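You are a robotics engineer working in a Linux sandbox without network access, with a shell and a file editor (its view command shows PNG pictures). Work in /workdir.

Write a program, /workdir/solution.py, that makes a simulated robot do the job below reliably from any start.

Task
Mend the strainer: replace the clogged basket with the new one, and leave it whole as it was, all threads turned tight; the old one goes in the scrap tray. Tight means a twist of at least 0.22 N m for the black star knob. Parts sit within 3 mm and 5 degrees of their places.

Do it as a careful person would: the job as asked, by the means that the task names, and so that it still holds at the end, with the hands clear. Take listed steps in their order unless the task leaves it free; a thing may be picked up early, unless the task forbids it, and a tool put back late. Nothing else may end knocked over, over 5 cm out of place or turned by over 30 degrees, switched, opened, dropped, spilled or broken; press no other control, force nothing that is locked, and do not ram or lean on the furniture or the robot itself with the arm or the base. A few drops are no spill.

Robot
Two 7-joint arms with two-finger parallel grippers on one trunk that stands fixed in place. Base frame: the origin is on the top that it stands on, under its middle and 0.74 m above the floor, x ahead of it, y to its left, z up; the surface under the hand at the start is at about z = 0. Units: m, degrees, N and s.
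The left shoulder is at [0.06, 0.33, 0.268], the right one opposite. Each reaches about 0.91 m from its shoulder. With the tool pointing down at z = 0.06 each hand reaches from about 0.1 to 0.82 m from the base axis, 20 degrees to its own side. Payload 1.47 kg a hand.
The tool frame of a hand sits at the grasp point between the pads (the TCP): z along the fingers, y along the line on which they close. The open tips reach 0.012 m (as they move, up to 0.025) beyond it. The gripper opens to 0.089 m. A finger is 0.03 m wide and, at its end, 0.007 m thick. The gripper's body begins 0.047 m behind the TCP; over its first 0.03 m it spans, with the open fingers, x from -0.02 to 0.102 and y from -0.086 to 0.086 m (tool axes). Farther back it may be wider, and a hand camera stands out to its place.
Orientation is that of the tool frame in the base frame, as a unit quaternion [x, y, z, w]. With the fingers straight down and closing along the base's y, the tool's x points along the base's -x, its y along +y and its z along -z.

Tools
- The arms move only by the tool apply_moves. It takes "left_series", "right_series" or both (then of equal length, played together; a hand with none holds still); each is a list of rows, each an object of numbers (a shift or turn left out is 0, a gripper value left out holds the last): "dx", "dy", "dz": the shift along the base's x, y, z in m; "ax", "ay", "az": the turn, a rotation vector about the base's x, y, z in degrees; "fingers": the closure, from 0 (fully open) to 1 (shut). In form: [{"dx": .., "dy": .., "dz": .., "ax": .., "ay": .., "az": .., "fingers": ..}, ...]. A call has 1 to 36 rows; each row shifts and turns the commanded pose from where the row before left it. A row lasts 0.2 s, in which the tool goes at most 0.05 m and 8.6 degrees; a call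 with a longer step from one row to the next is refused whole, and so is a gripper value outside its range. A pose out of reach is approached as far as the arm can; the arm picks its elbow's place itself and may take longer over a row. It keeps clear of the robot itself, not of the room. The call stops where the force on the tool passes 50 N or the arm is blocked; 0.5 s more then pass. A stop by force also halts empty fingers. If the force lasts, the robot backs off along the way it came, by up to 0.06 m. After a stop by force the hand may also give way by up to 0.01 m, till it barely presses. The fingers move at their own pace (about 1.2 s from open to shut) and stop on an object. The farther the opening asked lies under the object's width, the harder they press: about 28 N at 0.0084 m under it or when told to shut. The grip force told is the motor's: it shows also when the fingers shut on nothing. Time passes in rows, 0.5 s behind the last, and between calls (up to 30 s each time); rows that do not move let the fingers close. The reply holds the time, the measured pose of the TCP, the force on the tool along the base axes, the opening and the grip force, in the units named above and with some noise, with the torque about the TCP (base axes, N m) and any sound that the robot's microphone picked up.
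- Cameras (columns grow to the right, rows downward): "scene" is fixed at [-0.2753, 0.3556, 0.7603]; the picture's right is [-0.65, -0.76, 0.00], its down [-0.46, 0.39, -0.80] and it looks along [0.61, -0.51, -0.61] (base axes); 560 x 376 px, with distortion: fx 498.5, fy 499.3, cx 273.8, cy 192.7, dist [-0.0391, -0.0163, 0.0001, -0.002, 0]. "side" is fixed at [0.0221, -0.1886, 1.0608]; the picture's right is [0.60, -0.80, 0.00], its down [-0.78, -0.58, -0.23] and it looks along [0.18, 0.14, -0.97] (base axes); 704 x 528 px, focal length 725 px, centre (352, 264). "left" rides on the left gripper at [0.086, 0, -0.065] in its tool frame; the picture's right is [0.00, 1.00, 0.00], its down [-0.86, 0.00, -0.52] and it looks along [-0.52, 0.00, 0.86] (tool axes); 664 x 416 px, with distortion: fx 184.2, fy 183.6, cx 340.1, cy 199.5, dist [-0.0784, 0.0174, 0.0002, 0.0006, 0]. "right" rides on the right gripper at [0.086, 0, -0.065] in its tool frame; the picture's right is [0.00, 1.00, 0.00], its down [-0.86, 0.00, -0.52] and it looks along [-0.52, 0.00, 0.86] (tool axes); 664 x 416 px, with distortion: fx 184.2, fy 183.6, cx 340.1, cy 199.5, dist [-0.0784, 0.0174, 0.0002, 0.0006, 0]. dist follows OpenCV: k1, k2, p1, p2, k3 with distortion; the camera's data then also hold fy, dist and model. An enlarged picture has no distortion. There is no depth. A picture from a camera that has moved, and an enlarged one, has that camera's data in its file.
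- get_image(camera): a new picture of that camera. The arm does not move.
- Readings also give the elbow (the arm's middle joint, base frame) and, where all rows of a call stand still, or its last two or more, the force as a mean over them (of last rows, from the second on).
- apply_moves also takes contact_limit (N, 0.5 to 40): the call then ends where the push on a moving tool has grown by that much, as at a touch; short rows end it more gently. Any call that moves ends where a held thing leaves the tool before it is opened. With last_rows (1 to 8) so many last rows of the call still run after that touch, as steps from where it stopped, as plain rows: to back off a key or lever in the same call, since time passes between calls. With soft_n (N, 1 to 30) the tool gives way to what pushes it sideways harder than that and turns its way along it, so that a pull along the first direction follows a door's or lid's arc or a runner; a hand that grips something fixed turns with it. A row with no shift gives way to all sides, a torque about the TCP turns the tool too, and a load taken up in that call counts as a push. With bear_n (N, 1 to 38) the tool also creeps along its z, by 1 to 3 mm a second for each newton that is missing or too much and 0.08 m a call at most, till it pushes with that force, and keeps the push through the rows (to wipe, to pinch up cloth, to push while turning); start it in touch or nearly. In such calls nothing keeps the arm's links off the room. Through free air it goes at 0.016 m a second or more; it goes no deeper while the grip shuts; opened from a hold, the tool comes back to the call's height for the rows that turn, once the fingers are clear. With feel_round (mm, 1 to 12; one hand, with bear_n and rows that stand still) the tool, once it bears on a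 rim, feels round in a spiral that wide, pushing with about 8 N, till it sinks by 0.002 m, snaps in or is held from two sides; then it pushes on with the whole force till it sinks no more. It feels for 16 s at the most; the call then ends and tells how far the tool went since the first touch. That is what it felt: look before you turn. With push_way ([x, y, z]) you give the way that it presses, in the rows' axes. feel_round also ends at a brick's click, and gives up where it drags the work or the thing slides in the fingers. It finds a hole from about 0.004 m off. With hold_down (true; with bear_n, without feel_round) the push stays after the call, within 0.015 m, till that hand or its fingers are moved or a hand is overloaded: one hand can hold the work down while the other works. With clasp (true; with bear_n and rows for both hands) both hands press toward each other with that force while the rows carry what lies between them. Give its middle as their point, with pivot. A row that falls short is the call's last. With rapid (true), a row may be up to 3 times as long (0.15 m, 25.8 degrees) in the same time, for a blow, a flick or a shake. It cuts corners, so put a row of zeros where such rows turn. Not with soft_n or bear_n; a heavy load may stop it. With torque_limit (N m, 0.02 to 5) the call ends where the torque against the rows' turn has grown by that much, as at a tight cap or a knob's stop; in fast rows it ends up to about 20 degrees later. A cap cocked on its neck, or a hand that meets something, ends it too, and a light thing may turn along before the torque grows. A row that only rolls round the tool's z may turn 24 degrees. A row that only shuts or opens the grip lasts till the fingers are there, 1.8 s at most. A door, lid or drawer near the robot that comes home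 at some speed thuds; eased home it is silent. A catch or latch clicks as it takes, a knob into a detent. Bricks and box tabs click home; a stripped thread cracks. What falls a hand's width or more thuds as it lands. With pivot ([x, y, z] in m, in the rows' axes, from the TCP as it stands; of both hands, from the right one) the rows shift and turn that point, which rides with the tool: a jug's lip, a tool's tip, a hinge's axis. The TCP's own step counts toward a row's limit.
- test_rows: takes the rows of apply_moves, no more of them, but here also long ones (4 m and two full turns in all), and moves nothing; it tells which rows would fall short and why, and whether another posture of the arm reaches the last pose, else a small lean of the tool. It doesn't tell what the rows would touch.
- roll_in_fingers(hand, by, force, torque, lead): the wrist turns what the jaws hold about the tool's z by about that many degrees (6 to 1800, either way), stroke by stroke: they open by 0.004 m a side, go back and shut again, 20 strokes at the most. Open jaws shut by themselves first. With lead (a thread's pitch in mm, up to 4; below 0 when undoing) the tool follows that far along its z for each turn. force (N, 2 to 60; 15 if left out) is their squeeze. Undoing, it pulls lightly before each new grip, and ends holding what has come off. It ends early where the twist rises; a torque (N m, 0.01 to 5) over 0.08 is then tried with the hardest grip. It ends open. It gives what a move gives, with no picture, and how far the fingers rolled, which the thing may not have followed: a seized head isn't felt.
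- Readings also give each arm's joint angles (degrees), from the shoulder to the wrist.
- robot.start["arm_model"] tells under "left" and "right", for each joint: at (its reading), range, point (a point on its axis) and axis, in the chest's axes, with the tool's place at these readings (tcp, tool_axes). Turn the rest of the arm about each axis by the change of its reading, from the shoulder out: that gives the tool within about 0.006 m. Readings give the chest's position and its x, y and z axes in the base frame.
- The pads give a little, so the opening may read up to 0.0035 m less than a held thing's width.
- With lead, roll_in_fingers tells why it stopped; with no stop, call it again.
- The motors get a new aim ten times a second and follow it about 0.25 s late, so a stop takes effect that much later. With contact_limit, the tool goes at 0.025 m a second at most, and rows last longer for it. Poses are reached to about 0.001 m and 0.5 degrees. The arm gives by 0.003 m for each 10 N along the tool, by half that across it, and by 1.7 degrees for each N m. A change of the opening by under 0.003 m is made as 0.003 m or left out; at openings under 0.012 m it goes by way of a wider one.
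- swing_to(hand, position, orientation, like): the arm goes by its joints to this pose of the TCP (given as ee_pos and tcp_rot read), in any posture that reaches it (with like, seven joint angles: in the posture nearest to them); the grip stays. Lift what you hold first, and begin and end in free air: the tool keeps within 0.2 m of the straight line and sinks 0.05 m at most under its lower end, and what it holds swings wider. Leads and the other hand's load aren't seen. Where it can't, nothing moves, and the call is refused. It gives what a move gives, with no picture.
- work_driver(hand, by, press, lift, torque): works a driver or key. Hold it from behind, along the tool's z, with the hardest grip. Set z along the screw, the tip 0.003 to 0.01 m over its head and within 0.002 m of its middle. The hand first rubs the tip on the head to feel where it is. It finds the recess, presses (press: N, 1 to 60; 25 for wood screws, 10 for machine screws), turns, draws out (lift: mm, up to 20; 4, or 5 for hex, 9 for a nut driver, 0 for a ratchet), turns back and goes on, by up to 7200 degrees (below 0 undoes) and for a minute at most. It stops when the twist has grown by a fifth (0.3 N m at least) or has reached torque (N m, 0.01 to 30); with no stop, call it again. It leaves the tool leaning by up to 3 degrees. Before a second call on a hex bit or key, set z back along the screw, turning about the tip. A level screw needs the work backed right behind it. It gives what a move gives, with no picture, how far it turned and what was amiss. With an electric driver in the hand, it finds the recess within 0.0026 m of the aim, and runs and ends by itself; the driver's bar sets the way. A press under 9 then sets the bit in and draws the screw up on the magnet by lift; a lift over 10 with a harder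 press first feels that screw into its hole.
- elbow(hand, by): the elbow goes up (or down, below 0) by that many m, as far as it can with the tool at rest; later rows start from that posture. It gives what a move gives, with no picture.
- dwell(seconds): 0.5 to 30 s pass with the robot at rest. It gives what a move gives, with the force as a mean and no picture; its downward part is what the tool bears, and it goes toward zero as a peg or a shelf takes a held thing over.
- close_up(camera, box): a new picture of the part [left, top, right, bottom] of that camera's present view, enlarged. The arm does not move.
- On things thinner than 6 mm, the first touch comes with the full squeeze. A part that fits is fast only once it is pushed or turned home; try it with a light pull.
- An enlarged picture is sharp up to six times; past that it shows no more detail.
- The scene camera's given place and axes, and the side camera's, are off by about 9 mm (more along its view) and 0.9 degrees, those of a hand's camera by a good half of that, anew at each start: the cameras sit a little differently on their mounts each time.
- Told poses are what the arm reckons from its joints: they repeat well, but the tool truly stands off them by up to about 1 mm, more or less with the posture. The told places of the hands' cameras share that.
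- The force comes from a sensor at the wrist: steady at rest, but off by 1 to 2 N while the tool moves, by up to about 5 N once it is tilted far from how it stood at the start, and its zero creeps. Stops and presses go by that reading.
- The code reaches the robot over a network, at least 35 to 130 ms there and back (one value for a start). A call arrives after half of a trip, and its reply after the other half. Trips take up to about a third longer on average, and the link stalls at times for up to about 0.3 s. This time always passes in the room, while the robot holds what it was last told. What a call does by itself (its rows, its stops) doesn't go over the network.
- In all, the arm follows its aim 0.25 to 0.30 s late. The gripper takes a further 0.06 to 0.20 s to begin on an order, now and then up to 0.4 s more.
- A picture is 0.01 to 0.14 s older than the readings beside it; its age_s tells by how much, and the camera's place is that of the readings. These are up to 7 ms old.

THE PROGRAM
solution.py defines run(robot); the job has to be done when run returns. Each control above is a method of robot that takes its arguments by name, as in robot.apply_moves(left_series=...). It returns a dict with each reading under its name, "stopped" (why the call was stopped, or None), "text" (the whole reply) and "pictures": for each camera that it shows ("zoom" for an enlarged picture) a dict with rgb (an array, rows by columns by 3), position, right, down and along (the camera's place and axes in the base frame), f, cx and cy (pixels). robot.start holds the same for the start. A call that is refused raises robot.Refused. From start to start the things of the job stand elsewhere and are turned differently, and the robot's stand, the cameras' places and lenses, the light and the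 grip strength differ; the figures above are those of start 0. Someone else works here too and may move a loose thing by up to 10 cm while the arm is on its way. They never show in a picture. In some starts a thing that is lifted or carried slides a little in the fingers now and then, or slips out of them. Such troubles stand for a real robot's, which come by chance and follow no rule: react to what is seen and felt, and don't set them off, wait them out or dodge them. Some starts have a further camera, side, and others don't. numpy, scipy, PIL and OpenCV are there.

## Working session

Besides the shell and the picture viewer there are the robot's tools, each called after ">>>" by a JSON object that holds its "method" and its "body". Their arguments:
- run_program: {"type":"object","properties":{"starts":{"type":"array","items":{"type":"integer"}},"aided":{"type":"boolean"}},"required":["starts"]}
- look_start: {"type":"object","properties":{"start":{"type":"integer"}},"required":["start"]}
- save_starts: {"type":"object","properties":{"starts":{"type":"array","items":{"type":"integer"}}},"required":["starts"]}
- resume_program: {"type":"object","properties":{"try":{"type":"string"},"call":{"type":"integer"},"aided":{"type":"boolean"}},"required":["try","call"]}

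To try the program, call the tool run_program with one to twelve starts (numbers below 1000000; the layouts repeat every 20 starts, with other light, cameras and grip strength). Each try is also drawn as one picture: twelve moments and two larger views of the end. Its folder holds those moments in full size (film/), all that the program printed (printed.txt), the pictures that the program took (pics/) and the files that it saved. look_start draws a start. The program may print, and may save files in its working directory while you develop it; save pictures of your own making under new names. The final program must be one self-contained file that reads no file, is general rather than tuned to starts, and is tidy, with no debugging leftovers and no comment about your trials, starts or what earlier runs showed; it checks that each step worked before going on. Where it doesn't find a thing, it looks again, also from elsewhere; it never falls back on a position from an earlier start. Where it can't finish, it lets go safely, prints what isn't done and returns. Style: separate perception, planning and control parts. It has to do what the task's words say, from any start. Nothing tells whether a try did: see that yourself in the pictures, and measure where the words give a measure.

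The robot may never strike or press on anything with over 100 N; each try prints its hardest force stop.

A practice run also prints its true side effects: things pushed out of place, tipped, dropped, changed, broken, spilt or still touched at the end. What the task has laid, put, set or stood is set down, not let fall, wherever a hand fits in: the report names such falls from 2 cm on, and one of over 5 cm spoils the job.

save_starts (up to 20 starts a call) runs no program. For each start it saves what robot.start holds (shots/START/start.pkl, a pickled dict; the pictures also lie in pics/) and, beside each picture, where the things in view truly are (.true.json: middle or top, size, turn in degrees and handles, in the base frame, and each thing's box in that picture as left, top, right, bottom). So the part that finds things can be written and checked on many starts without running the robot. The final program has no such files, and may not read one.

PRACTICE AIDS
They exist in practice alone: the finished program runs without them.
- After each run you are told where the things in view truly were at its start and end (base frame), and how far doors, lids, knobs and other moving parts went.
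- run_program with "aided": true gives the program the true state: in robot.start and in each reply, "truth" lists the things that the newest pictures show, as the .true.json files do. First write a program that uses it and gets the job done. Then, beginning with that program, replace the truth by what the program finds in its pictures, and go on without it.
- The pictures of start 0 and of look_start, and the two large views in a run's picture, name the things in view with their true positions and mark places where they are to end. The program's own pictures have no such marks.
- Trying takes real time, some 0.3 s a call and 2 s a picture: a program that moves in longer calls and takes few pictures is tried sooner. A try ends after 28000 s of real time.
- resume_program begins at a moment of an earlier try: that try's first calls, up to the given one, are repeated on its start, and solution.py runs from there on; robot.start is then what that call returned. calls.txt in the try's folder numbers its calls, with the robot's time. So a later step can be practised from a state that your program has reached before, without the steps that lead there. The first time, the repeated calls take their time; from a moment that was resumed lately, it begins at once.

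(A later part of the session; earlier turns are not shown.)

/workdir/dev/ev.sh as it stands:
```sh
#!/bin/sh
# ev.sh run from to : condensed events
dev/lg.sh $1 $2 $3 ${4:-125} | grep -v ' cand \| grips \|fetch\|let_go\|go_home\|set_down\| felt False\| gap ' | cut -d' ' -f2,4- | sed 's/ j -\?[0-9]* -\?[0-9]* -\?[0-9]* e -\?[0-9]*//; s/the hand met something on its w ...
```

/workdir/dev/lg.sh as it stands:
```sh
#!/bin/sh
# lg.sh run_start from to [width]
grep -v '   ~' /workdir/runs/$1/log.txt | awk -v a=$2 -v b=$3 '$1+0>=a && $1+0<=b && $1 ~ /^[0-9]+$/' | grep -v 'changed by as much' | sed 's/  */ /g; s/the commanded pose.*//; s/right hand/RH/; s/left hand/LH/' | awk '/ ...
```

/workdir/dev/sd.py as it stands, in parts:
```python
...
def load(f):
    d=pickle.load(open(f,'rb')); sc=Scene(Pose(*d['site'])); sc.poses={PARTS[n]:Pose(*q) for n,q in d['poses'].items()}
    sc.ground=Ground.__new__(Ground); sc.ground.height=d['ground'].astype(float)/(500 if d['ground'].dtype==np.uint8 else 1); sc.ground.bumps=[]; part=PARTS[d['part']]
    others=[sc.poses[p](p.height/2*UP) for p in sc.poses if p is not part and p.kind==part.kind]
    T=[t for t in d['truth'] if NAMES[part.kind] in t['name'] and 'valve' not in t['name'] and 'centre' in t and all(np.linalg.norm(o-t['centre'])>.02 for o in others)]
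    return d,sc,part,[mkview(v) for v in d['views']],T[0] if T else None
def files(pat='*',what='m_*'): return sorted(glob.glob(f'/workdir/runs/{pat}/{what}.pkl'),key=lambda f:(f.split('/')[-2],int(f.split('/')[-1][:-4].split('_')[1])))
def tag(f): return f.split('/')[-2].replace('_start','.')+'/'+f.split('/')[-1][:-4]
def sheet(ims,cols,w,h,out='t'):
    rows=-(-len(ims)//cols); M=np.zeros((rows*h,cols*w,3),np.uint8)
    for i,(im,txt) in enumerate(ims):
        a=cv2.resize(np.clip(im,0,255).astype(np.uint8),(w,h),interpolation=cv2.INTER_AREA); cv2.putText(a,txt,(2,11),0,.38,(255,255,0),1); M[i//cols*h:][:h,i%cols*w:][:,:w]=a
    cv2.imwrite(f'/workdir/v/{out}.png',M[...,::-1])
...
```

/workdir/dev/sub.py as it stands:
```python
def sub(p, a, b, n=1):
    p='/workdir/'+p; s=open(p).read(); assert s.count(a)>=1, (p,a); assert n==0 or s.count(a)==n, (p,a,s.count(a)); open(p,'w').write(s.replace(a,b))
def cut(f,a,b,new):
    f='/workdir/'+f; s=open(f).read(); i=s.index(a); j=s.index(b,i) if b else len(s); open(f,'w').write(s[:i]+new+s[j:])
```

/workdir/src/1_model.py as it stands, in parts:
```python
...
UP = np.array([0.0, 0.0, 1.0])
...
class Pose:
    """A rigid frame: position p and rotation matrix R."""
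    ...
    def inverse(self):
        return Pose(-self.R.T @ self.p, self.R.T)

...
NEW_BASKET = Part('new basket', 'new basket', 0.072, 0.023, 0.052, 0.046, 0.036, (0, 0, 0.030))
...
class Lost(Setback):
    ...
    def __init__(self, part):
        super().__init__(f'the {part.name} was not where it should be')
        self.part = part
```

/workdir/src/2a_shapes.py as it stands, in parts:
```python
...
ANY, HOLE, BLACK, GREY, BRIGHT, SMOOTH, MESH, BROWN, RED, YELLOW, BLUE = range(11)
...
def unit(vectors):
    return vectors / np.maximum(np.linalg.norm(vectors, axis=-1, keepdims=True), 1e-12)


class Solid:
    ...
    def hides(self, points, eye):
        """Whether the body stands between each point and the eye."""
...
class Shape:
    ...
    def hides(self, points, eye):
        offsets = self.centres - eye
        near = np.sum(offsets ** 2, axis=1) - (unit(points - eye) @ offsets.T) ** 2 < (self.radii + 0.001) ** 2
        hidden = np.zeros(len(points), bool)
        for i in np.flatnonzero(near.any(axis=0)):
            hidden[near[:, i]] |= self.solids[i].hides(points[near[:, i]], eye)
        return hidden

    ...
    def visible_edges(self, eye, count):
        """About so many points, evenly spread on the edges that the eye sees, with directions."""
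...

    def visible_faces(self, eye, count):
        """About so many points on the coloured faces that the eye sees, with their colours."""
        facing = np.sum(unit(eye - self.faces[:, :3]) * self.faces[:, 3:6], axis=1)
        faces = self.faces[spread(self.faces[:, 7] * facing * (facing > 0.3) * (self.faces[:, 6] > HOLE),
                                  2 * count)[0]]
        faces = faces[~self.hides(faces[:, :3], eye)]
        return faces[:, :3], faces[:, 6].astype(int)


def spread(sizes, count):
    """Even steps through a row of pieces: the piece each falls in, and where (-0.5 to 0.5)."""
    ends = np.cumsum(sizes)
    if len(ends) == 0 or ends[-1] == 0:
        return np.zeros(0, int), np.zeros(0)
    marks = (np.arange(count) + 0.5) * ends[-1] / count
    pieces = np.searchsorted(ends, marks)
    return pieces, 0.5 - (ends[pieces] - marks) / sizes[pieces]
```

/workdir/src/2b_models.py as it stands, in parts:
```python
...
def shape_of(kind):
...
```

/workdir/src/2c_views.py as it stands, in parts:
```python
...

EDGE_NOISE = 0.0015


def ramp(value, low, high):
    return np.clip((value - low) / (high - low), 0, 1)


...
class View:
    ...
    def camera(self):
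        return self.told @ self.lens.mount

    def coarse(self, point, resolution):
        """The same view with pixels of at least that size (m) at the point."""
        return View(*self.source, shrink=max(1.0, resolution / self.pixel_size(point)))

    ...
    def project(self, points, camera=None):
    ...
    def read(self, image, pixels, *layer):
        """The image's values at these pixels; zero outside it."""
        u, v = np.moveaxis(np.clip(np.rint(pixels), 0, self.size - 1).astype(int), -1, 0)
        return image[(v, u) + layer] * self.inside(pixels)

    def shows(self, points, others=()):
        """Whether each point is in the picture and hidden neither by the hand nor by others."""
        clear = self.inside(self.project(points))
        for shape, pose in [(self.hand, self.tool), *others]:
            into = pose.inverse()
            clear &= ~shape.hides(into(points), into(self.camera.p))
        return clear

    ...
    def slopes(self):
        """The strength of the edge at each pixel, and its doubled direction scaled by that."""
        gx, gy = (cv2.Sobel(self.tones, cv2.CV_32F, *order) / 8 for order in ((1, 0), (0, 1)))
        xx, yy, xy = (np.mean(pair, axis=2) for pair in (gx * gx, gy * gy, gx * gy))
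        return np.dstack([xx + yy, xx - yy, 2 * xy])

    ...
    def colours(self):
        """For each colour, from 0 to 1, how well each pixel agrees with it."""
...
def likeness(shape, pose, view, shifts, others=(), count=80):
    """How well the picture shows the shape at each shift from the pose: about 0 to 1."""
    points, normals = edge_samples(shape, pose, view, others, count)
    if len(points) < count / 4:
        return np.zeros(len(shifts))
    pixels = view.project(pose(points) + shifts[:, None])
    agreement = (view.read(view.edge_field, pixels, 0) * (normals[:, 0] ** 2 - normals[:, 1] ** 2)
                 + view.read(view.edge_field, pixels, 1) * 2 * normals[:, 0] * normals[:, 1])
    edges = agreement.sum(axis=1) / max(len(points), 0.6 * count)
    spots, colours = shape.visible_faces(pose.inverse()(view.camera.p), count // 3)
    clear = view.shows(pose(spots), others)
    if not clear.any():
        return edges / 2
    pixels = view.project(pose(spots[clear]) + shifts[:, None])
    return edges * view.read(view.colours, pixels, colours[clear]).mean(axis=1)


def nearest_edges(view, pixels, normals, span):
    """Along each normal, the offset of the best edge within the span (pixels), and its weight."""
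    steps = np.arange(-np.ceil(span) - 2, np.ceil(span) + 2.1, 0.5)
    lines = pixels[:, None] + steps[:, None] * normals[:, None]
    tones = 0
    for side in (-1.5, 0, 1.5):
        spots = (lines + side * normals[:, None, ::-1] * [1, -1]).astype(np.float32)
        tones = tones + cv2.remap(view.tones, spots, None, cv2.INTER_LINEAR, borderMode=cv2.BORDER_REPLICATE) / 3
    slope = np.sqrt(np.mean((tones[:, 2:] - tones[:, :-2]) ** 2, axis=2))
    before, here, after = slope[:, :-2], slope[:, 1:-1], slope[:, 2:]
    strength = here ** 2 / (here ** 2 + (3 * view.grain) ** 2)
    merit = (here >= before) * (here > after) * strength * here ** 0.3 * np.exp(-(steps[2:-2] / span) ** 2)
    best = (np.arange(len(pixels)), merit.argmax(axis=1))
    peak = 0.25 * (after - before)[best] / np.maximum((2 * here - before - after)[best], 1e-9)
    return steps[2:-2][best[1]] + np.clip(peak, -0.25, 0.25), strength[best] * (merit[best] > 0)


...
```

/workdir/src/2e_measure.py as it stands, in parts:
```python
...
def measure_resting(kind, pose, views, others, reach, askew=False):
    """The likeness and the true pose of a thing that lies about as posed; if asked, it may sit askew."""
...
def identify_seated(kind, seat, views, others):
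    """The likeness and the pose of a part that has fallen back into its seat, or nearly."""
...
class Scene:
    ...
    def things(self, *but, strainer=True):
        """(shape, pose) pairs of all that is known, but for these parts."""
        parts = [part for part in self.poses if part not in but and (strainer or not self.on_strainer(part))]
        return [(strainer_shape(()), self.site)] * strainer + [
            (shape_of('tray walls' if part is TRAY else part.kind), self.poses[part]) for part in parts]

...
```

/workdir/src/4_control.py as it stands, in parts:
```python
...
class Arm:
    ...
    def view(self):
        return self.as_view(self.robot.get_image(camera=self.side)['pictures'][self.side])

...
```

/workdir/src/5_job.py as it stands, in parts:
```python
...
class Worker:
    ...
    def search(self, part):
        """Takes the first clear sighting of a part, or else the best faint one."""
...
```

>>> {"method": "run_program", "body": {"starts": [500,520,521,522,524,526,529,530,531,533,537,539], "aided": true}}

```text
start 500: the program ran to its end; ended at 952 s after 606 calls; force stops 0; side effects: none; picture: runs/025_start500/film.png
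truly, at the start (base frame, m): new basket middle [0.293, 0.031, 0.036], turned 72.0 degrees; bell cover middle [0.148, 0.007, 0.098], turned -45.0 degrees; yellow clamp bar middle [0.148, 0.007, 0.158], turned -45.0 degrees; black star knob middle [0.103, 0.052, 0.175], turned -45.0 degrees; black star knob middle [0.194, -0.038, 0.175], turned -45.0 degrees; scrap tray top [0.403, -0.219, 0.004], turned -45.0 degrees; leaflet middle [0.417, 0.198, 0.133], turned -63.0 degrees; scrap tray middle [0.403, -0.219, 0.02], turned -45.0 degrees
truly, at the end (base frame, m): new basket middle [0.149, 0.007, 0.066], turned 88.0 degrees; bell cover middle [0.149, 0.007, 0.098], turned -45.0 degrees; yellow clamp bar middle [0.149, 0.008, 0.158], turned -45.0 degrees; black star knob middle [0.103, 0.052, 0.175], turned -74.0 degrees; black star knob middle [0.194, -0.038, 0.175], turned -130.0 degrees; clogged basket middle [0.403, -0.219, 0.04], turned -45.0 degrees; scrap tray top [0.403, -0.219, 0.004], turned -45.0 degrees; leaflet middle [0.418, 0.198, 0.133], turned -63.0 degrees
The strainer is mended, and the clogged basket is in the scrap tray.

start 520: the program ran to its end; ended at 954 s after 636 calls; force stops 0; side effects: none; picture: runs/025_start520/film.png
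truly, at the start (base frame, m): new basket middle [0.293, 0.031, 0.036], turned 72.0 degrees; bell cover middle [0.148, 0.007, 0.098], turned -45.0 degrees; yellow clamp bar middle [0.148, 0.007, 0.158], turned -45.0 degrees; black star knob middle [0.103, 0.052, 0.175], turned -45.0 degrees; black star knob middle [0.194, -0.038, 0.175], turned -45.0 degrees; scrap tray top [0.403, -0.219, 0.004], turned -45.0 degrees; leaflet middle [0.417, 0.198, 0.133], turned -63.0 degrees; scrap tray middle [0.403, -0.219, 0.02], turned -45.0 degrees
truly, at the end (base frame, m): new basket middle [0.149, 0.007, 0.066], turned 88.0 degrees; bell cover middle [0.148, 0.007, 0.098], turned -60.0 degrees; yellow clamp bar middle [0.149, 0.008, 0.158], turned -45.0 degrees; black star knob middle [0.103, 0.052, 0.175], turned 47.0 degrees; black star knob middle [0.194, -0.038, 0.175], turned -71.0 degrees; clogged basket middle [0.406, -0.218, 0.04], turned -45.0 degrees; scrap tray top [0.403, -0.219, 0.004], turned -45.0 degrees; scrap tray middle [0.403, -0.219, 0.02], turned -45.0 degrees
The strainer is mended, and the clogged basket is in the scrap tray.

start 521: the program ran to its end; ended at 1100 s after 695 calls; force stops 0; side effects: none; picture: runs/025_start521/film.png
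truly, at the start (base frame, m): new basket middle [0.151, -0.197, 0.036], turned 54.0 degrees; bell cover middle [0.26, -0.15, 0.098], turned -90.0 degrees; yellow clamp bar middle [0.26, -0.15, 0.158], turned -90.0 degrees; black star knob middle [0.26, -0.086, 0.175], turned -90.0 degrees; black star knob middle [0.26, -0.214, 0.175], turned -90.0 degrees; scrap tray top [0.28, -0.49, 0.004], turned -90.0 degrees; leaflet middle [0.513, -0.054, 0.133], turned -92.0 degrees; scrap tray middle [0.28, -0.49, 0.02], turned -90.0 degrees
truly, at the end (base frame, m): new basket middle [0.26, -0.151, 0.066], turned 98.0 degrees; bell cover middle [0.26, -0.15, 0.098], turned -120.0 degrees; yellow clamp bar middle [0.259, -0.15, 0.158], turned -90.0 degrees; black star knob middle [0.26, -0.086, 0.175], turned 122.0 degrees; black star knob middle [0.26, -0.214, 0.175], turned 66.0 degrees; clogged basket middle [0.29, -0.505, 0.04], turned -30.0 degrees; scrap tray top [0.28, -0.49, 0.004], turned -90.0 degrees
The strainer is mended, and the clogged basket is in the scrap tray.

start 522: the program ran to its end; ended at 887 s after 565 calls; force stops 0; side effects: none; picture: runs/025_start522/film.png
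truly, at the start (base frame, m): new basket middle [0.218, -0.002, 0.036], turned -47.0 degrees; bell cover middle [0.31, -0.1, 0.098], turned -90.0 degrees; yellow clamp bar middle [0.31, -0.1, 0.158], turned -90.0 degrees; black star knob middle [0.31, -0.036, 0.175], turned -90.0 degrees; black star knob middle [0.31, -0.164, 0.175], turned -90.0 degrees; scrap tray top [0.33, -0.44, 0.004], turned -90.0 degrees; scrap tray middle [0.33, -0.44, 0.02], turned -90.0 degrees
truly, at the end (base frame, m): new basket middle [0.31, -0.099, 0.066], turned -122.0 degrees; bell cover middle [0.31, -0.1, 0.098], turned -90.0 degrees; yellow clamp bar middle [0.311, -0.101, 0.158], turned -90.0 degrees; black star knob middle [0.31, -0.036, 0.175], turned 125.0 degrees; black star knob middle [0.31, -0.164, 0.175], turned 124.0 degrees; clogged basket middle [0.331, -0.44, 0.04], turned -90.0 degrees; scrap tray top [0.33, -0.44, 0.004], turned -90.0 degrees; scrap tray middle [0.33, -0.44, 0.02], turned -90.0 degrees; leaflet middle [0.583, -0.138, 0.133], turned -82.0 degrees
The strainer is mended, and the clogged basket is in the scrap tray.

start 524: the program ran to its end; ended at 957 s after 599 calls; force stops 0; side effects: none; picture: runs/025_start524/film.png
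truly, at the start (base frame, m): new basket middle [0.502, 0.174, 0.036], turned 94.0 degrees; bell cover middle [0.5, -0.01, 0.098], turned 180.0 degrees; yellow clamp bar middle [0.5, -0.01, 0.158], turned 180.0 degrees; black star knob middle [0.564, -0.01, 0.175], turned -180.0 degrees; black star knob middle [0.436, -0.01, 0.175], turned -180.0 degrees; scrap tray top [0.16, -0.03, 0.004], turned 180.0 degrees; leaflet middle [0.514, -0.257, 0.076], turned 161.0 degrees
truly, at the end (base frame, m): new basket middle [0.5, -0.01, 0.066], turned 109.0 degrees; bell cover middle [0.501, -0.01, 0.098], turned 151.0 degrees; yellow clamp bar middle [0.501, -0.01, 0.158], turned -180.0 degrees; black star knob middle [0.564, -0.01, 0.175], turned 151.0 degrees; black star knob middle [0.436, -0.01, 0.175], turned 90.0 degrees; clogged basket middle [0.16, -0.03, 0.04], turned 165.0 degrees; scrap tray top [0.16, -0.03, 0.004], turned -180.0 degrees; leaflet middle [0.514, -0.258, 0.076], turned 161.0 degrees
The strainer is mended, and the clogged basket is in the scrap tray.

start 526: the program ran to its end; ended at 957 s after 584 calls; force stops 0; side effects: none; picture: runs/025_start526/film.png
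truly, at the start (base frame, m): new basket middle [0.31, 0.041, 0.036], turned -107.0 degrees; bell cover middle [0.148, 0.007, 0.098], turned -45.0 degrees; yellow clamp bar middle [0.148, 0.007, 0.158], turned -45.0 degrees; black star knob middle [0.103, 0.052, 0.175], turned -45.0 degrees; black star knob middle [0.194, -0.038, 0.175], turned -45.0 degrees; scrap tray top [0.366, -0.137, 0.004], turned 115.0 degrees; scrap tray middle [0.366, -0.137, 0.02], turned 115.0 degrees; leaflet middle [0.347, 0.332, 0.133], turned -47.0 degrees
truly, at the end (base frame, m): new basket middle [0.148, 0.007, 0.066], turned -106.0 degrees; bell cover middle [0.148, 0.007, 0.098], turned -45.0 degrees; yellow clamp bar middle [0.148, 0.008, 0.158], turned -45.0 degrees; black star knob middle [0.103, 0.052, 0.175], turned -133.0 degrees; black star knob middle [0.194, -0.038, 0.175], turned 168.0 degrees; clogged basket middle [0.365, -0.138, 0.04], turned -45.0 degrees; scrap tray top [0.366, -0.137, 0.004], turned 116.0 degrees; scrap tray middle [0.366, -0.137, 0.02], turned 116.0 degrees
The strainer is mended, and the clogged basket is in the scrap tray.

start 529: the program ran to its end; ended at 1116 s after 728 calls; force stops 0; side effects: none; picture: runs/025_start529/film.png
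truly, at the start (base frame, m): new basket middle [0.004, -0.223, 0.036], turned 40.0 degrees; bell cover middle [0.21, -0.1, 0.098], turned -90.0 degrees; yellow clamp bar middle [0.21, -0.1, 0.158], turned -90.0 degrees; black star knob middle [0.21, -0.036, 0.175], turned -90.0 degrees; black star knob middle [0.21, -0.164, 0.175], turned -90.0 degrees; scrap tray top [0.26, -0.338, 0.004], turned -23.0 degrees; leaflet middle [0.535, -0.109, 0.133], turned -100.0 degrees
truly, at the end (base frame, m): new basket middle [0.211, -0.101, 0.066], turned 71.0 degrees; bell cover middle [0.21, -0.1, 0.098], turned -180.0 degrees; yellow clamp bar middle [0.21, -0.1, 0.158], turned -90.0 degrees; black star knob middle [0.21, -0.036, 0.175], turned 124.0 degrees; black star knob middle [0.21, -0.164, 0.175], turned 3.0 degrees; clogged basket middle [0.296, -0.331, 0.04], turned -90.0 degrees; scrap tray top [0.26, -0.338, 0.004], turned -23.0 degrees
The strainer is mended, and the clogged basket is in the scrap tray.

start 530: the program ran to its end; ended at 966 s after 585 calls; force stops 0; side effects: none; picture: runs/025_start530/film.png
truly, at the start (base frame, m): new basket middle [0.483, -0.104, 0.036], turned 118.0 degrees; bell cover middle [0.5, 0.01, 0.098], turned 0.0 degrees; yellow clamp bar middle [0.5, 0.01, 0.158], turned 0.0 degrees; black star knob middle [0.436, 0.01, 0.175], turned 0.0 degrees; black star knob middle [0.564, 0.01, 0.175], turned 0.0 degrees; scrap tray top [0.701, 0.071, 0.004], turned -139.0 degrees; red-plugged valve body middle [0.26, -0.176, 0.027], turned 13.0 degrees
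truly, at the end (base frame, m): new basket middle [0.5, 0.01, 0.066], turned 119.0 degrees; bell cover middle [0.501, 0.01, 0.098], turned 0.0 degrees; yellow clamp bar middle [0.5, 0.009, 0.158], turned 0.0 degrees; black star knob middle [0.436, 0.01, 0.175], turned -148.0 degrees; black star knob middle [0.564, 0.01, 0.175], turned -146.0 degrees; clogged basket middle [0.694, 0.079, 0.04], turned 0.0 degrees; scrap tray top [0.701, 0.071, 0.004], turned -139.0 degrees; leaflet middle [0.551, 0.354, 0.133], turned -2.0 degrees
The strainer is mended, and the clogged basket is in the scrap tray.

start 531: the program ran to its end; ended at 915 s after 579 calls; force stops 0; side effects: none; picture: runs/025_start531/film.png
truly, at the start (base frame, m): new basket middle [0.665, -0.04, 0.036], turned 168.0 degrees; bell cover middle [0.5, -0.01, 0.098], turned 180.0 degrees; yellow clamp bar middle [0.5, -0.01, 0.158], turned 180.0 degrees; black star knob middle [0.564, -0.01, 0.175], turned -180.0 degrees; black star knob middle [0.436, -0.01, 0.175], turned -180.0 degrees; scrap tray top [0.16, -0.03, 0.004], turned 180.0 degrees; leaflet middle [0.634, -0.212, 0.133], turned -179.0 degrees
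truly, at the end (base frame, m): new basket middle [0.501, -0.01, 0.066], turned 108.0 degrees; bell cover middle [0.5, -0.009, 0.098], turned -180.0 degrees; yellow clamp bar middle [0.501, -0.01, 0.158], turned -180.0 degrees; black star knob middle [0.564, -0.01, 0.175], turned 32.0 degrees; black star knob middle [0.436, -0.01, 0.175], turned 37.0 degrees; clogged basket middle [0.159, -0.03, 0.04], turned 165.0 degrees; scrap tray top [0.16, -0.03, 0.004], turned 180.0 degrees
The strainer is mended, and the clogged basket is in the scrap tray.

start 533: the program ran to its end; ended at 912 s after 592 calls; force stops 0; side effects: none; picture: runs/025_start533/film.png
truly, at the start (base frame, m): new basket middle [0.701, 0.107, 0.036], turned 78.0 degrees; bell cover middle [0.5, 0.01, 0.098], turned 0.0 degrees; yellow clamp bar middle [0.5, 0.01, 0.158], turned 0.0 degrees; black star knob middle [0.436, 0.01, 0.175], turned 0.0 degrees; black star knob middle [0.564, 0.01, 0.175], turned 0.0 degrees; scrap tray top [0.84, 0.03, 0.004], turned 0.0 degrees; leaflet middle [0.444, 0.36, 0.133], turned -10.0 degrees; red-plugged valve body middle [0.26, -0.176, 0.027], turned 13.0 degrees
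truly, at the end (base frame, m): new basket middle [0.501, 0.009, 0.066], turned 48.0 degrees; bell cover middle [0.501, 0.01, 0.098], turned 0.0 degrees; yellow clamp bar middle [0.5, 0.009, 0.158], turned -1.0 degrees; black star knob middle [0.436, 0.01, 0.175], turned -147.0 degrees; black star knob middle [0.564, 0.01, 0.175], turned -148.0 degrees; clogged basket middle [0.809, 0.04, 0.04], turned 105.0 degrees; scrap tray top [0.84, 0.03, 0.004], turned 0.0 degrees; leaflet middle [0.444, 0.36, 0.133], turned -10.0 degrees
The strainer is mended, and the clogged basket is in the scrap tray.

start 537: the program ran to its end; ended at 974 s after 618 calls; force stops 0; side effects: none; picture: runs/025_start537/film.png
truly, at the start (base frame, m): new basket middle [0.673, -0.096, 0.036], turned 16.0 degrees; bell cover middle [0.5, 0.01, 0.098], turned 0.0 degrees; yellow clamp bar middle [0.5, 0.01, 0.158], turned 0.0 degrees; black star knob middle [0.436, 0.01, 0.175], turned 0.0 degrees; black star knob middle [0.564, 0.01, 0.175], turned 0.0 degrees; scrap tray top [0.84, 0.03, 0.004], turned 0.0 degrees
truly, at the end (base frame, m): new basket middle [0.5, 0.01, 0.066], turned 31.0 degrees; bell cover middle [0.5, 0.01, 0.098], turned -90.0 degrees; yellow clamp bar middle [0.5, 0.01, 0.158], turned 0.0 degrees; black star knob middle [0.436, 0.01, 0.175], turned -87.0 degrees; black star knob middle [0.564, 0.01, 0.175], turned 94.0 degrees; clogged basket middle [0.811, 0.01, 0.04], turned -30.0 degrees; scrap tray top [0.84, 0.03, 0.004], turned 0.0 degrees; red-plugged valve body middle [0.26, -0.176, 0.027], turned 13.0 degrees
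The strainer is mended, and the clogged basket is in the scrap tray.

start 539: the program ran to its end; ended at 920 s after 573 calls; force stops 0; side effects: none; picture: runs/025_start539/film.png
truly, at the start (base frame, m): new basket middle [0.301, -0.028, 0.036], turned -168.0 degrees; bell cover middle [0.361, 0.205, 0.098], turned -135.0 degrees; yellow clamp bar middle [0.361, 0.205, 0.158], turned -135.0 degrees; black star knob middle [0.406, 0.25, 0.175], turned -135.0 degrees; black star knob middle [0.315, 0.16, 0.175], turned -135.0 degrees; scrap tray top [0.134, -0.05, 0.004], turned -135.0 degrees
truly, at the end (base frame, m): new basket middle [0.362, 0.205, 0.066], turned -167.0 degrees; bell cover middle [0.361, 0.205, 0.098], turned -165.0 degrees; yellow clamp bar middle [0.361, 0.205, 0.158], turned -134.0 degrees; black star knob middle [0.406, 0.25, 0.175], turned 76.0 degrees; black star knob middle [0.315, 0.16, 0.175], turned 78.0 degrees; clogged basket middle [0.135, -0.05, 0.04], turned -136.0 degrees; scrap tray top [0.134, -0.05, 0.004], turned -135.0 degrees
The strainer is mended, and the clogged basket is in the scrap tray.
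```

```bash
cd /workdir; grep '!!\|hollow\|spiral\|identify\|seated' runs/025_*/log.txt | sed 's/runs.025_start//; s/.log.txt//; s/  */ /g; s/was not where it should be//' | cut -c1-130
```

```text
500: 320 511.6 !! Lost the new basket 
500: 339 534.8 seated new basket 0.43 [0.1494 0.0087 0.0297] yaw 134 tilt 0 err [ 0.3 1.5 -0.3] ttilt 0
500: 342 538.7 hollow 0.053 facing 0.95
521: 413 664.8 !! Lost the new basket 
521: 427 681.6 seated new basket 0.43 [ 0.2586 -0.1488 0.0299] yaw 90 tilt 0 err [-1.3 2. -0.1] ttilt 0
521: 432 687.3 hollow 0.112 facing 0.96
524: 269 451.5 !! Lost the clogged basket 
524: 284 469.2 seated old basket 0.45 [ 0.5005 -0.0113 0.0294] yaw 2 tilt 0 err [ 0.6 -0.3 -0.6] ttilt 0
526: 424 670.1 spiral [ 0.1924 -0.0387 0.1994]
529: 397 595.5 !! Halted a pose was out of reach
530: 375 601.4 !! Lost the clamp bar 
530: 395 624.5 identify bar 4s 0.84 [ 0.242 -0.0299 -0. ] yaw 2 tilt 0 err [ 1. 0.1 -0. ] ttilt 0
530: 497 817.1 spiral [0.4368 0.0111 0.1991]
531: 484 768.5 spiral [ 0.5642 -0.0096 0.1988]
537: 375 593.2 !! Lost the bell cover 
537: 399 619.7 identify bell 3s 0.62 [ 0.268 -0.0447 -0.0003] yaw -2 tilt 0 err [-0. 0.3 -0.3] ttilt 0
```

```bash
cd /workdir && grep ' seated ' runs/01[7-9]*/log.txt runs/02*/log.txt | sed 's/runs.//; s/_start/./; s/.log.txt//; s/  */ /g; s/new basket/nb/; s/old basket/ob/' | python3 -c "
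import sys,re,numpy as np,collections
D=collections.defaultdict(list)
for l in sys.stdin:
    m=re.search(r'seated (\w+) ([-\d.]+) .*err \[(.*?)\] ttilt (\d+)',l)
    if m:
        e=np.linalg.norm(np.array(m[3].split(),float)); D[m[1],'true' if e<8 else 'false'].append(float(m[2]))
for k in sorted(D): print(k,sorted(D[k]))
"; dev/ev.sh 025_start500 312 345 140; dev/lg.sh 025_start529 392 402 230
```

```text
('bar', 'true') [0.82, 0.87]
('bell', 'false') [0.09]
('bell', 'true') [0.82]
('knob', 'false') [0.03, 0.04, 0.13, 0.17, 0.19]
('nb', 'false') [0.2, 0.2, 0.21, 0.22, 0.22, 0.22, 0.25, 0.37, 0.37, 0.38, 0.4, 0.43, 0.43, 0.44, 0.44, 0.44, 0.44, 0.44, 0.45, 0.45, 0.45, 0.45, 0.45, 0.46, 0.46, 0.46, 0.46]
('nb', 'true') [0.42, 0.43, 0.43, 0.43, 0.44]
('ob', 'true') [0.44, 0.45]
('plug', 'false') [0.22, 0.22, 0.22, 0.23, 0.23, 0.23, 0.23, 0.23, 0.23, 0.23, 0.24]
313 at left [0.1488 0.0072 0.2204] yaw 0 lean 0 cost 0.1
314 felt True dz 3.6 [-1.3 0.1 0.1]
319 at left [0.1477 0.0065 0.2207] yaw 0 lean 0 cost 0.0
320 rest new basket 0.00 [0.1493 0.0083 0.0301] yaw -1 tilt 0 err [0.3 1.3 0.1] ttilt 0
320 !! Lost the new basket 
324 search new basket
328 at left [0.1485 0.0062 0.4199] yaw 0 lean 0 cost 0.0
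333 at left [0.148 0.0079 0.3006] yaw -145 lean -0 cost 0.6
338 at left [0.1485 0.0077 0.2995] yaw -5 lean 0 cost 0.1
339 seated new basket 0.43 [0.1494 0.0087 0.0297] yaw 134 tilt 0 err [ 0.3 1.5 -0.3] ttilt 0
341 at left [0.1489 0.0083 0.3002] yaw -74 lean -0 cost 0.4
342 hollow 0.053 facing 0.95
342 put_on magnet plug
   [4 short: the arm would meet the robot's body]
 397 595.5 . apply_moves | RH out of reach, approached as far as the arm can: row 23 (row 23: the arm would meet the robot's body; short by 0.001 m and 5.0 degrees)
 397 595.5 !! Halted a pose was out of reach
 400 598.8 set_down SeatGoal
 400 598.8 at right [ 0.0004 -0.2178 0.3084] yaw -140 lean -3 NONE j 3 -0 103 e -0
 400 598.8 set_down TableGoal
```

```bash
cd /workdir && cat > /tmp/a.py <<'E'
exec(open('/workdir/dev/sd.py').read())
ims=[]
for f in files('025_*','m_*_rest'):
    d,sc,part,V,T=load(f)
    if part is not NEW_BASKET: continue
    v=V[0]; pose=Pose(*d['pose']); sh=shape_of(part.kind); o=sc.things(part)
    s,p=measure_resting(part.kind,pose,V,o,.006)
    P,_=sh.visible_edges(p.inverse()(v.camera.p),300); ok=v.shows(p(P),o)
    print(tag(f),f'{s:.2f}',len(P),ok.sum(),end=' | ')
    if s<.38:
        im=v.rgb.copy()
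        for q,k in zip(v.project(p(P)),ok): cv2.circle(im,tuple(np.rint(q).astype(int).tolist()),1,(0,255,0) if k else (255,0,0),-1)
        ims.append((im,f'{tag(f)} {s:.2f}'))
sheet(ims[:9],3,380,238)
E
OMP_NUM_THREADS=1 python3 /tmp/a.py
```

```text
025.500/m_320_rest 0.00 300 245 | 025.521/m_353_rest 0.43 300 300 | 025.521/m_358_rest 0.38 300 300 | 025.521/m_378_rest 0.44 300 300 | 025.521/m_413_rest 0.38 300 245 | 
```

View /workdir/v/t.png

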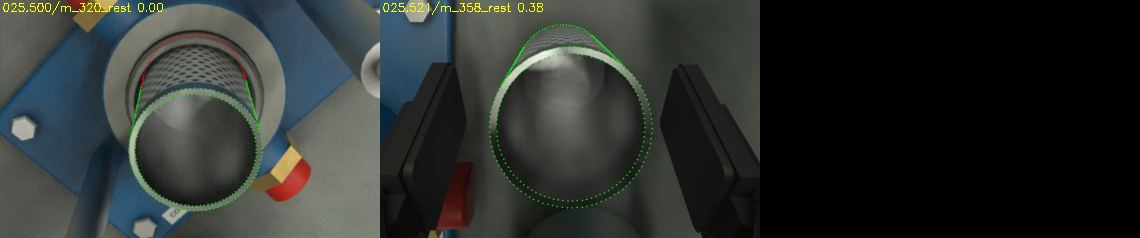

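```bash
cd /workdir && cat > /tmp/a.py <<'E'
exec(open('/workdir/dev/sd.py').read())
for f in ['025_start500/m_320_rest','025_start521/m_413_rest','025_start521/m_358_rest','025_start521/m_378_rest']:
    d,sc,part,V,T=load(f'/workdir/runs/{f}.pkl')
    pose=Pose(*d['pose']); sh=shape_of(part.kind); o=sc.things(part)
    s,p=measure_resting(part.kind,pose,V,o,.006); v=V[0].coarse(p.p,.0005)
    S,C=sh.visible_faces(p.inverse()(v.camera.p),100); ok=v.shows(p(S),o); px=v.project(p(S[ok]))
    print(f,len(S),ok.sum(),Counter(C[ok].tolist()),v.read(v.colours,px,C[ok]).mean().round(2),S[ok][:,2].min(),S[ok][:,2].max(),'grain',round(v.grain,4),'rough',np.median(np.sqrt(v.read(v.slopes[...,0],px))).round(3),'shade',np.median(v.read(v.shades,px[:,None],np.arange(3)),axis=0))
E
OMP_NUM_THREADS=1 python3 /tmp/a.py; for r in runs/02[125]_*; do grep -A6 'let_go new basket' $r/log.txt | grep 'rest new' | tail -1 | awk '{printf "%s ", $6}'; done; echo; for k in 'old basket' plug bell bar knob 'new basket' tray; do echo -n "$k: "; cat runs/025_*/log.txt | grep " rest $k" | sed "s/.* rest $k //" | cut -c1-4 | sort -n | head -12 | tr '\n' ' '; echo; done; for k in 'old basket' plug bell bar knob 'new basket'; do echo -n "held $k: "; cat runs/025_*/log.txt | grep " held $k" | sed "s/.* held $k //" | cut -c1-4 | sort -n | head -10 | tr '\n' ' '; echo; done
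```

```text
025_start500/m_320_rest 200 200 Counter({6: 200}) 0.0 0.068 0.068 grain 0.0085 rough 0.059 shade [0.399 0.508 0.656]
0.68 0.74 0.61 0.40 0.68 0.68 0.70 0.67 0.67 0.64 0.77 0.57 0.40 0.73 0.66 0.69 0.73 0.59 0.37 0.66 0.69 0.52 0.63 0.00 0.70 0.38 0.79 0.65 0.68 0.54 0.63 0.61 0.65 0.77 0.79 
old basket: 0.39 0.41 0.42 0.44 0.45 0.45 0.61 0.66 0.70 0.71 0.72 0.72 
plug: 0.36 0.39 0.40 0.40 0.43 0.44 0.45 0.45 0.46 0.46 0.53 0.56 
bell: 0.05 0.50 0.52 0.52 0.53 0.54 0.57 0.58 0.58 0.58 0.59 0.59 
bar: 0.80 0.81 0.81 0.82 0.83 0.83 0.83 0.83 0.83 0.83 0.83 0.83 
knob: 0.40 0.50 0.51 0.55 0.55 0.55 0.55 0.56 0.56 0.56 0.56 0.56 
new basket: 0.00 0.38 0.38 0.43 0.44 0.54 0.56 0.59 0.59 0.59 0.60 0.61 
tray: 0.68 0.72 0.73 0.74 0.76 0.79 0.84 0.84 0.86 0.86 0.87 0.89 
held old basket: 0.44 0.44 0.76 0.76 0.78 0.78 0.80 0.81 0.81 0.81 
held plug: 0.35 0.36 0.37 0.38 0.39 0.41 0.42 0.42 0.42 0.43 
held bell: 0.49 0.53 0.55 0.55 0.59 0.59 0.60 0.60 0.60 0.61 
held bar: 0.73 0.77 0.77 0.79 0.80 0.80 0.81 0.82 0.82 0.83 
held knob: 0.47 0.50 0.51 0.52 0.52 0.53 0.54 0.55 0.55 0.55 
held new basket: 0.47 0.57 0.57 0.58 0.58 0.59 0.59 0.61 0.61 0.62 /tmp/a.py:7: RuntimeWarning: Mean of empty slice.
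  print(f,len(S),ok.sum(),Counter(C[ok].tolist()),v.read(v.colours,px,C[ok]).mean().round(2),S[ok][:,2].min(),S[ok][:,2].max(),'grain',round(v.grain,4),'rough',np.median(np.sqrt(v.read(v.slopes[...,0],px))).round(3),'shade',np.median(v.read(v.shades,px[:,None],np.arange(3)),axis=0))
numpy/_core/_methods.py:144: RuntimeWarning: invalid value encountered in divide
  ret = ret.dtype.type(ret / rcount)
Traceback (most recent call last):
  File "/tmp/a.py", line 7, in <module>
    print(f,len(S),ok.sum(),Counter(C[ok].tolist()),v.read(v.colours,px,C[ok]).mean().round(2),S[ok][:,2].min(),S[ok][:,2].max(),'grain',round(v.grain,4),'rough',np.median(np.sqrt(v.read(v.slopes[...,0],px))).round(3),'shade',np.median(v.read(v.shades,px[:,None],np.arange(3)),axis=0))
                                                                                               ~~~~~~~~~~~~~~^^
ValueError: zero-size array to reduction operation minimum which has no identity
```

```bash
cd /workdir && cat > /tmp/p.py <<'E'
exec(open('/workdir/dev/sub.py').read())
cut('src/2a_shapes.py',"    def visible_faces(self, eye, count):","def spread(",'''    def visible_faces(self, eye, count):
        """About so many points on the coloured faces that the eye sees, their colours, and their share of its sight."""
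        facing = np.sum(unit(eye - self.faces[:, :3]) * self.faces[:, 3:6], axis=1)
        areas = self.faces[:, 7] * facing * (facing > 0.3)
        coloured = areas * (self.faces[:, 6] > HOLE)
        faces = self.faces[spread(coloured, 2 * count)[0]]
        faces = faces[~self.hides(faces[:, :3], eye)]
        return faces[:, :3], faces[:, 6].astype(int), coloured.sum() / (areas.sum() + 1e-9)


''')
cut('src/2c_views.py',"    spots, colours = shape.visible_faces(","def nearest_edges(",'''    spots, colours, share = shape.visible_faces(pose.inverse()(view.camera.p), count // 3)
    clear = view.shows(pose(spots), others)
    if not clear.any():
        return edges * UNSEEN_COLOUR
    pixels = view.project(pose(spots[clear]) + shifts[:, None])
    trust = ramp(share * clear.mean(), 0, 0.1)
    return edges * (trust * view.read(view.colours, pixels, colours[clear]).mean(axis=1) + (1 - trust) * UNSEEN_COLOUR)


''')
sub('src/2c_views.py',"EDGE_NOISE = 0.0015\n","EDGE_NOISE = 0.0015\nUNSEEN_COLOUR = 0.6\n")
E
python3 /tmp/p.py; cat > /tmp/a.py <<'E'
exec(open('/workdir/dev/sd.py').read())
import re
D={}
for f in (files('02[125]_*','m_*_rest')+files('02[1-5]_*','m_*_seat'))[int(sys.argv[1])::2]:
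    d,sc,part,V,T=load(f); pose=Pose(*d['pose']); o=sc.things(part)
    if 'seat' in f:
        if part is NEW_BASKET and '025' not in f and '022' not in f and '021' not in f and not any('clogged' in t['name'] and abs(t['centre'][2]-.066)>.01 for t in d['truth'] if 'centre' in t): continue
        s,p=identify_seated(part.kind,pose,V,o)
    else: s,p=measure_resting(part.kind,pose,V,o,.006)
    true=T is not None and np.linalg.norm(p(part.height/2*UP)-T['centre'])<.006
    D.setdefault((f[-8:-4],part.kind,bool(true)),[]).append(round(float(s),2))
for k in sorted(D): print(k,sorted(D[k])[:14])
E
export OMP_NUM_THREADS=1; timeout 550 python3 /tmp/a.py 0 > /tmp/o0 & timeout 550 python3 /tmp/a.py 1 > /tmp/o1; wait; sort /tmp/o0 /tmp/o1
```

```text
('rest', 'bar', False) [0.0]
('rest', 'bell', False) [0.05, 0.08]
('rest', 'bell', False) [0.07]
('rest', 'bell', True) [0.4]
('rest', 'knob', True) [0.4]
('rest', 'new basket', True) [0.41, 0.42, 0.45, 0.45, 0.46, 0.49, 0.54]
('rest', 'new basket', True) [0.45, 0.52, 0.52, 0.52]
('rest', 'old basket', True) [0.38, 0.47, 0.49, 0.5, 0.5, 0.51, 0.53, 0.53, 0.54]
('rest', 'old basket', True) [0.46, 0.48, 0.49, 0.52, 0.52, 0.52, 0.53]
('rest', 'plug', True) [0.26, 0.38, 0.39, 0.39, 0.4, 0.41, 0.43, 0.44, 0.44, 0.45]
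('rest', 'plug', True) [0.32, 0.32, 0.35, 0.35, 0.36, 0.38, 0.4, 0.44, 0.44, 0.45, 0.45]
('seat', 'bar', True) [0.82, 0.87]
('seat', 'bell', False) [0.09]
('seat', 'bell', True) [0.82]
('seat', 'knob', False) [0.03, 0.04]
('seat', 'knob', False) [0.13, 0.16, 0.19]
('seat', 'new basket', False) [0.24, 0.25, 0.26, 0.29]
('seat', 'new basket', False) [0.24, 0.26, 0.26]
('seat', 'new basket', True) [0.51, 0.52, 0.52]
('seat', 'new basket', True) [0.51]
('seat', 'old basket', True) [0.53]
('seat', 'old basket', True) [0.53]
('seat', 'plug', False) [0.22, 0.22, 0.23, 0.23, 0.23, 0.23]
('seat', 'plug', False) [0.22, 0.23, 0.23, 0.23, 0.24]
```

```bash
cd /workdir && python3 - <<'E'
import glob,re,collections
D=collections.defaultdict(list)
for f in glob.glob('runs/02[125]_*/log.txt'):
    L=[l for l in open(f) if '   ~' not in l]
    for i,l in enumerate(L):
        m=re.search(r' rest (.*?) (-?\d\.\d\d) .*err \[(.*?)\]',l)
        if m and max(abs(float(x)) for x in m[3].split())<5:
            ctx='fingers' if 'felt' in L[i-1] else 'letgo' if any('let_go' in x for x in L[i-3:i]) else 'hover'
            D[m[1],ctx].append(float(m[2]))
for k in sorted(D): v=sorted(D[k]); print(k,len(v),v[:7],'med',v[len(v)//2])
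E
```

```text
('bar', 'fingers') 73 [0.78, 0.79, 0.8, 0.81, 0.81, 0.82, 0.82] med 0.88
('bar', 'hover') 73 [0.8, 0.81, 0.82, 0.82, 0.83, 0.83, 0.83] med 0.86
('bar', 'letgo') 71 [0.79, 0.79, 0.81, 0.81, 0.81, 0.81, 0.82] med 0.86
('bell', 'fingers') 75 [0.4, 0.5, 0.51, 0.52, 0.52, 0.52, 0.53] med 0.62
('bell', 'hover') 75 [0.53, 0.54, 0.58, 0.58, 0.59, 0.6, 0.6] med 0.72
('bell', 'letgo') 73 [0.46, 0.52, 0.52, 0.54, 0.56, 0.56, 0.6] med 0.7
('knob', 'fingers') 212 [0.4, 0.5, 0.5, 0.52, 0.53, 0.54, 0.54] med 0.63
('knob', 'hover') 212 [0.54, 0.56, 0.59, 0.59, 0.59, 0.59, 0.6] med 0.67
('knob', 'letgo') 212 [0.47, 0.51, 0.54, 0.54, 0.57, 0.57, 0.58] med 0.66
('new basket', 'fingers') 43 [0.38, 0.46, 0.46, 0.56, 0.56, 0.57, 0.59] med 0.63
('new basket', 'hover') 44 [0.34, 0.43, 0.43, 0.45, 0.6, 0.61, 0.61] med 0.67
('new basket', 'letgo') 43 [0.0, 0.37, 0.38, 0.4, 0.4, 0.44, 0.46] med 0.65
('old basket', 'fingers') 58 [0.38, 0.39, 0.39, 0.4, 0.41, 0.41, 0.47] med 0.72
('old basket', 'hover') 59 [0.35, 0.42, 0.42, 0.43, 0.44, 0.44, 0.44] med 0.79
('old basket', 'letgo') 44 [0.44, 0.44, 0.45, 0.45, 0.46, 0.46, 0.68] med 0.85
('plug', 'fingers') 73 [0.26, 0.32, 0.32, 0.35, 0.35, 0.36, 0.38] med 0.56
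('plug', 'hover') 73 [0.58, 0.67, 0.7, 0.71, 0.71, 0.72, 0.73] med 0.81
('plug', 'letgo') 71 [0.68, 0.7, 0.7, 0.71, 0.72, 0.72, 0.72] med 0.79
('tray', 'hover') 36 [0.64, 0.65, 0.66, 0.67, 0.67, 0.68, 0.71] med 0.79
```

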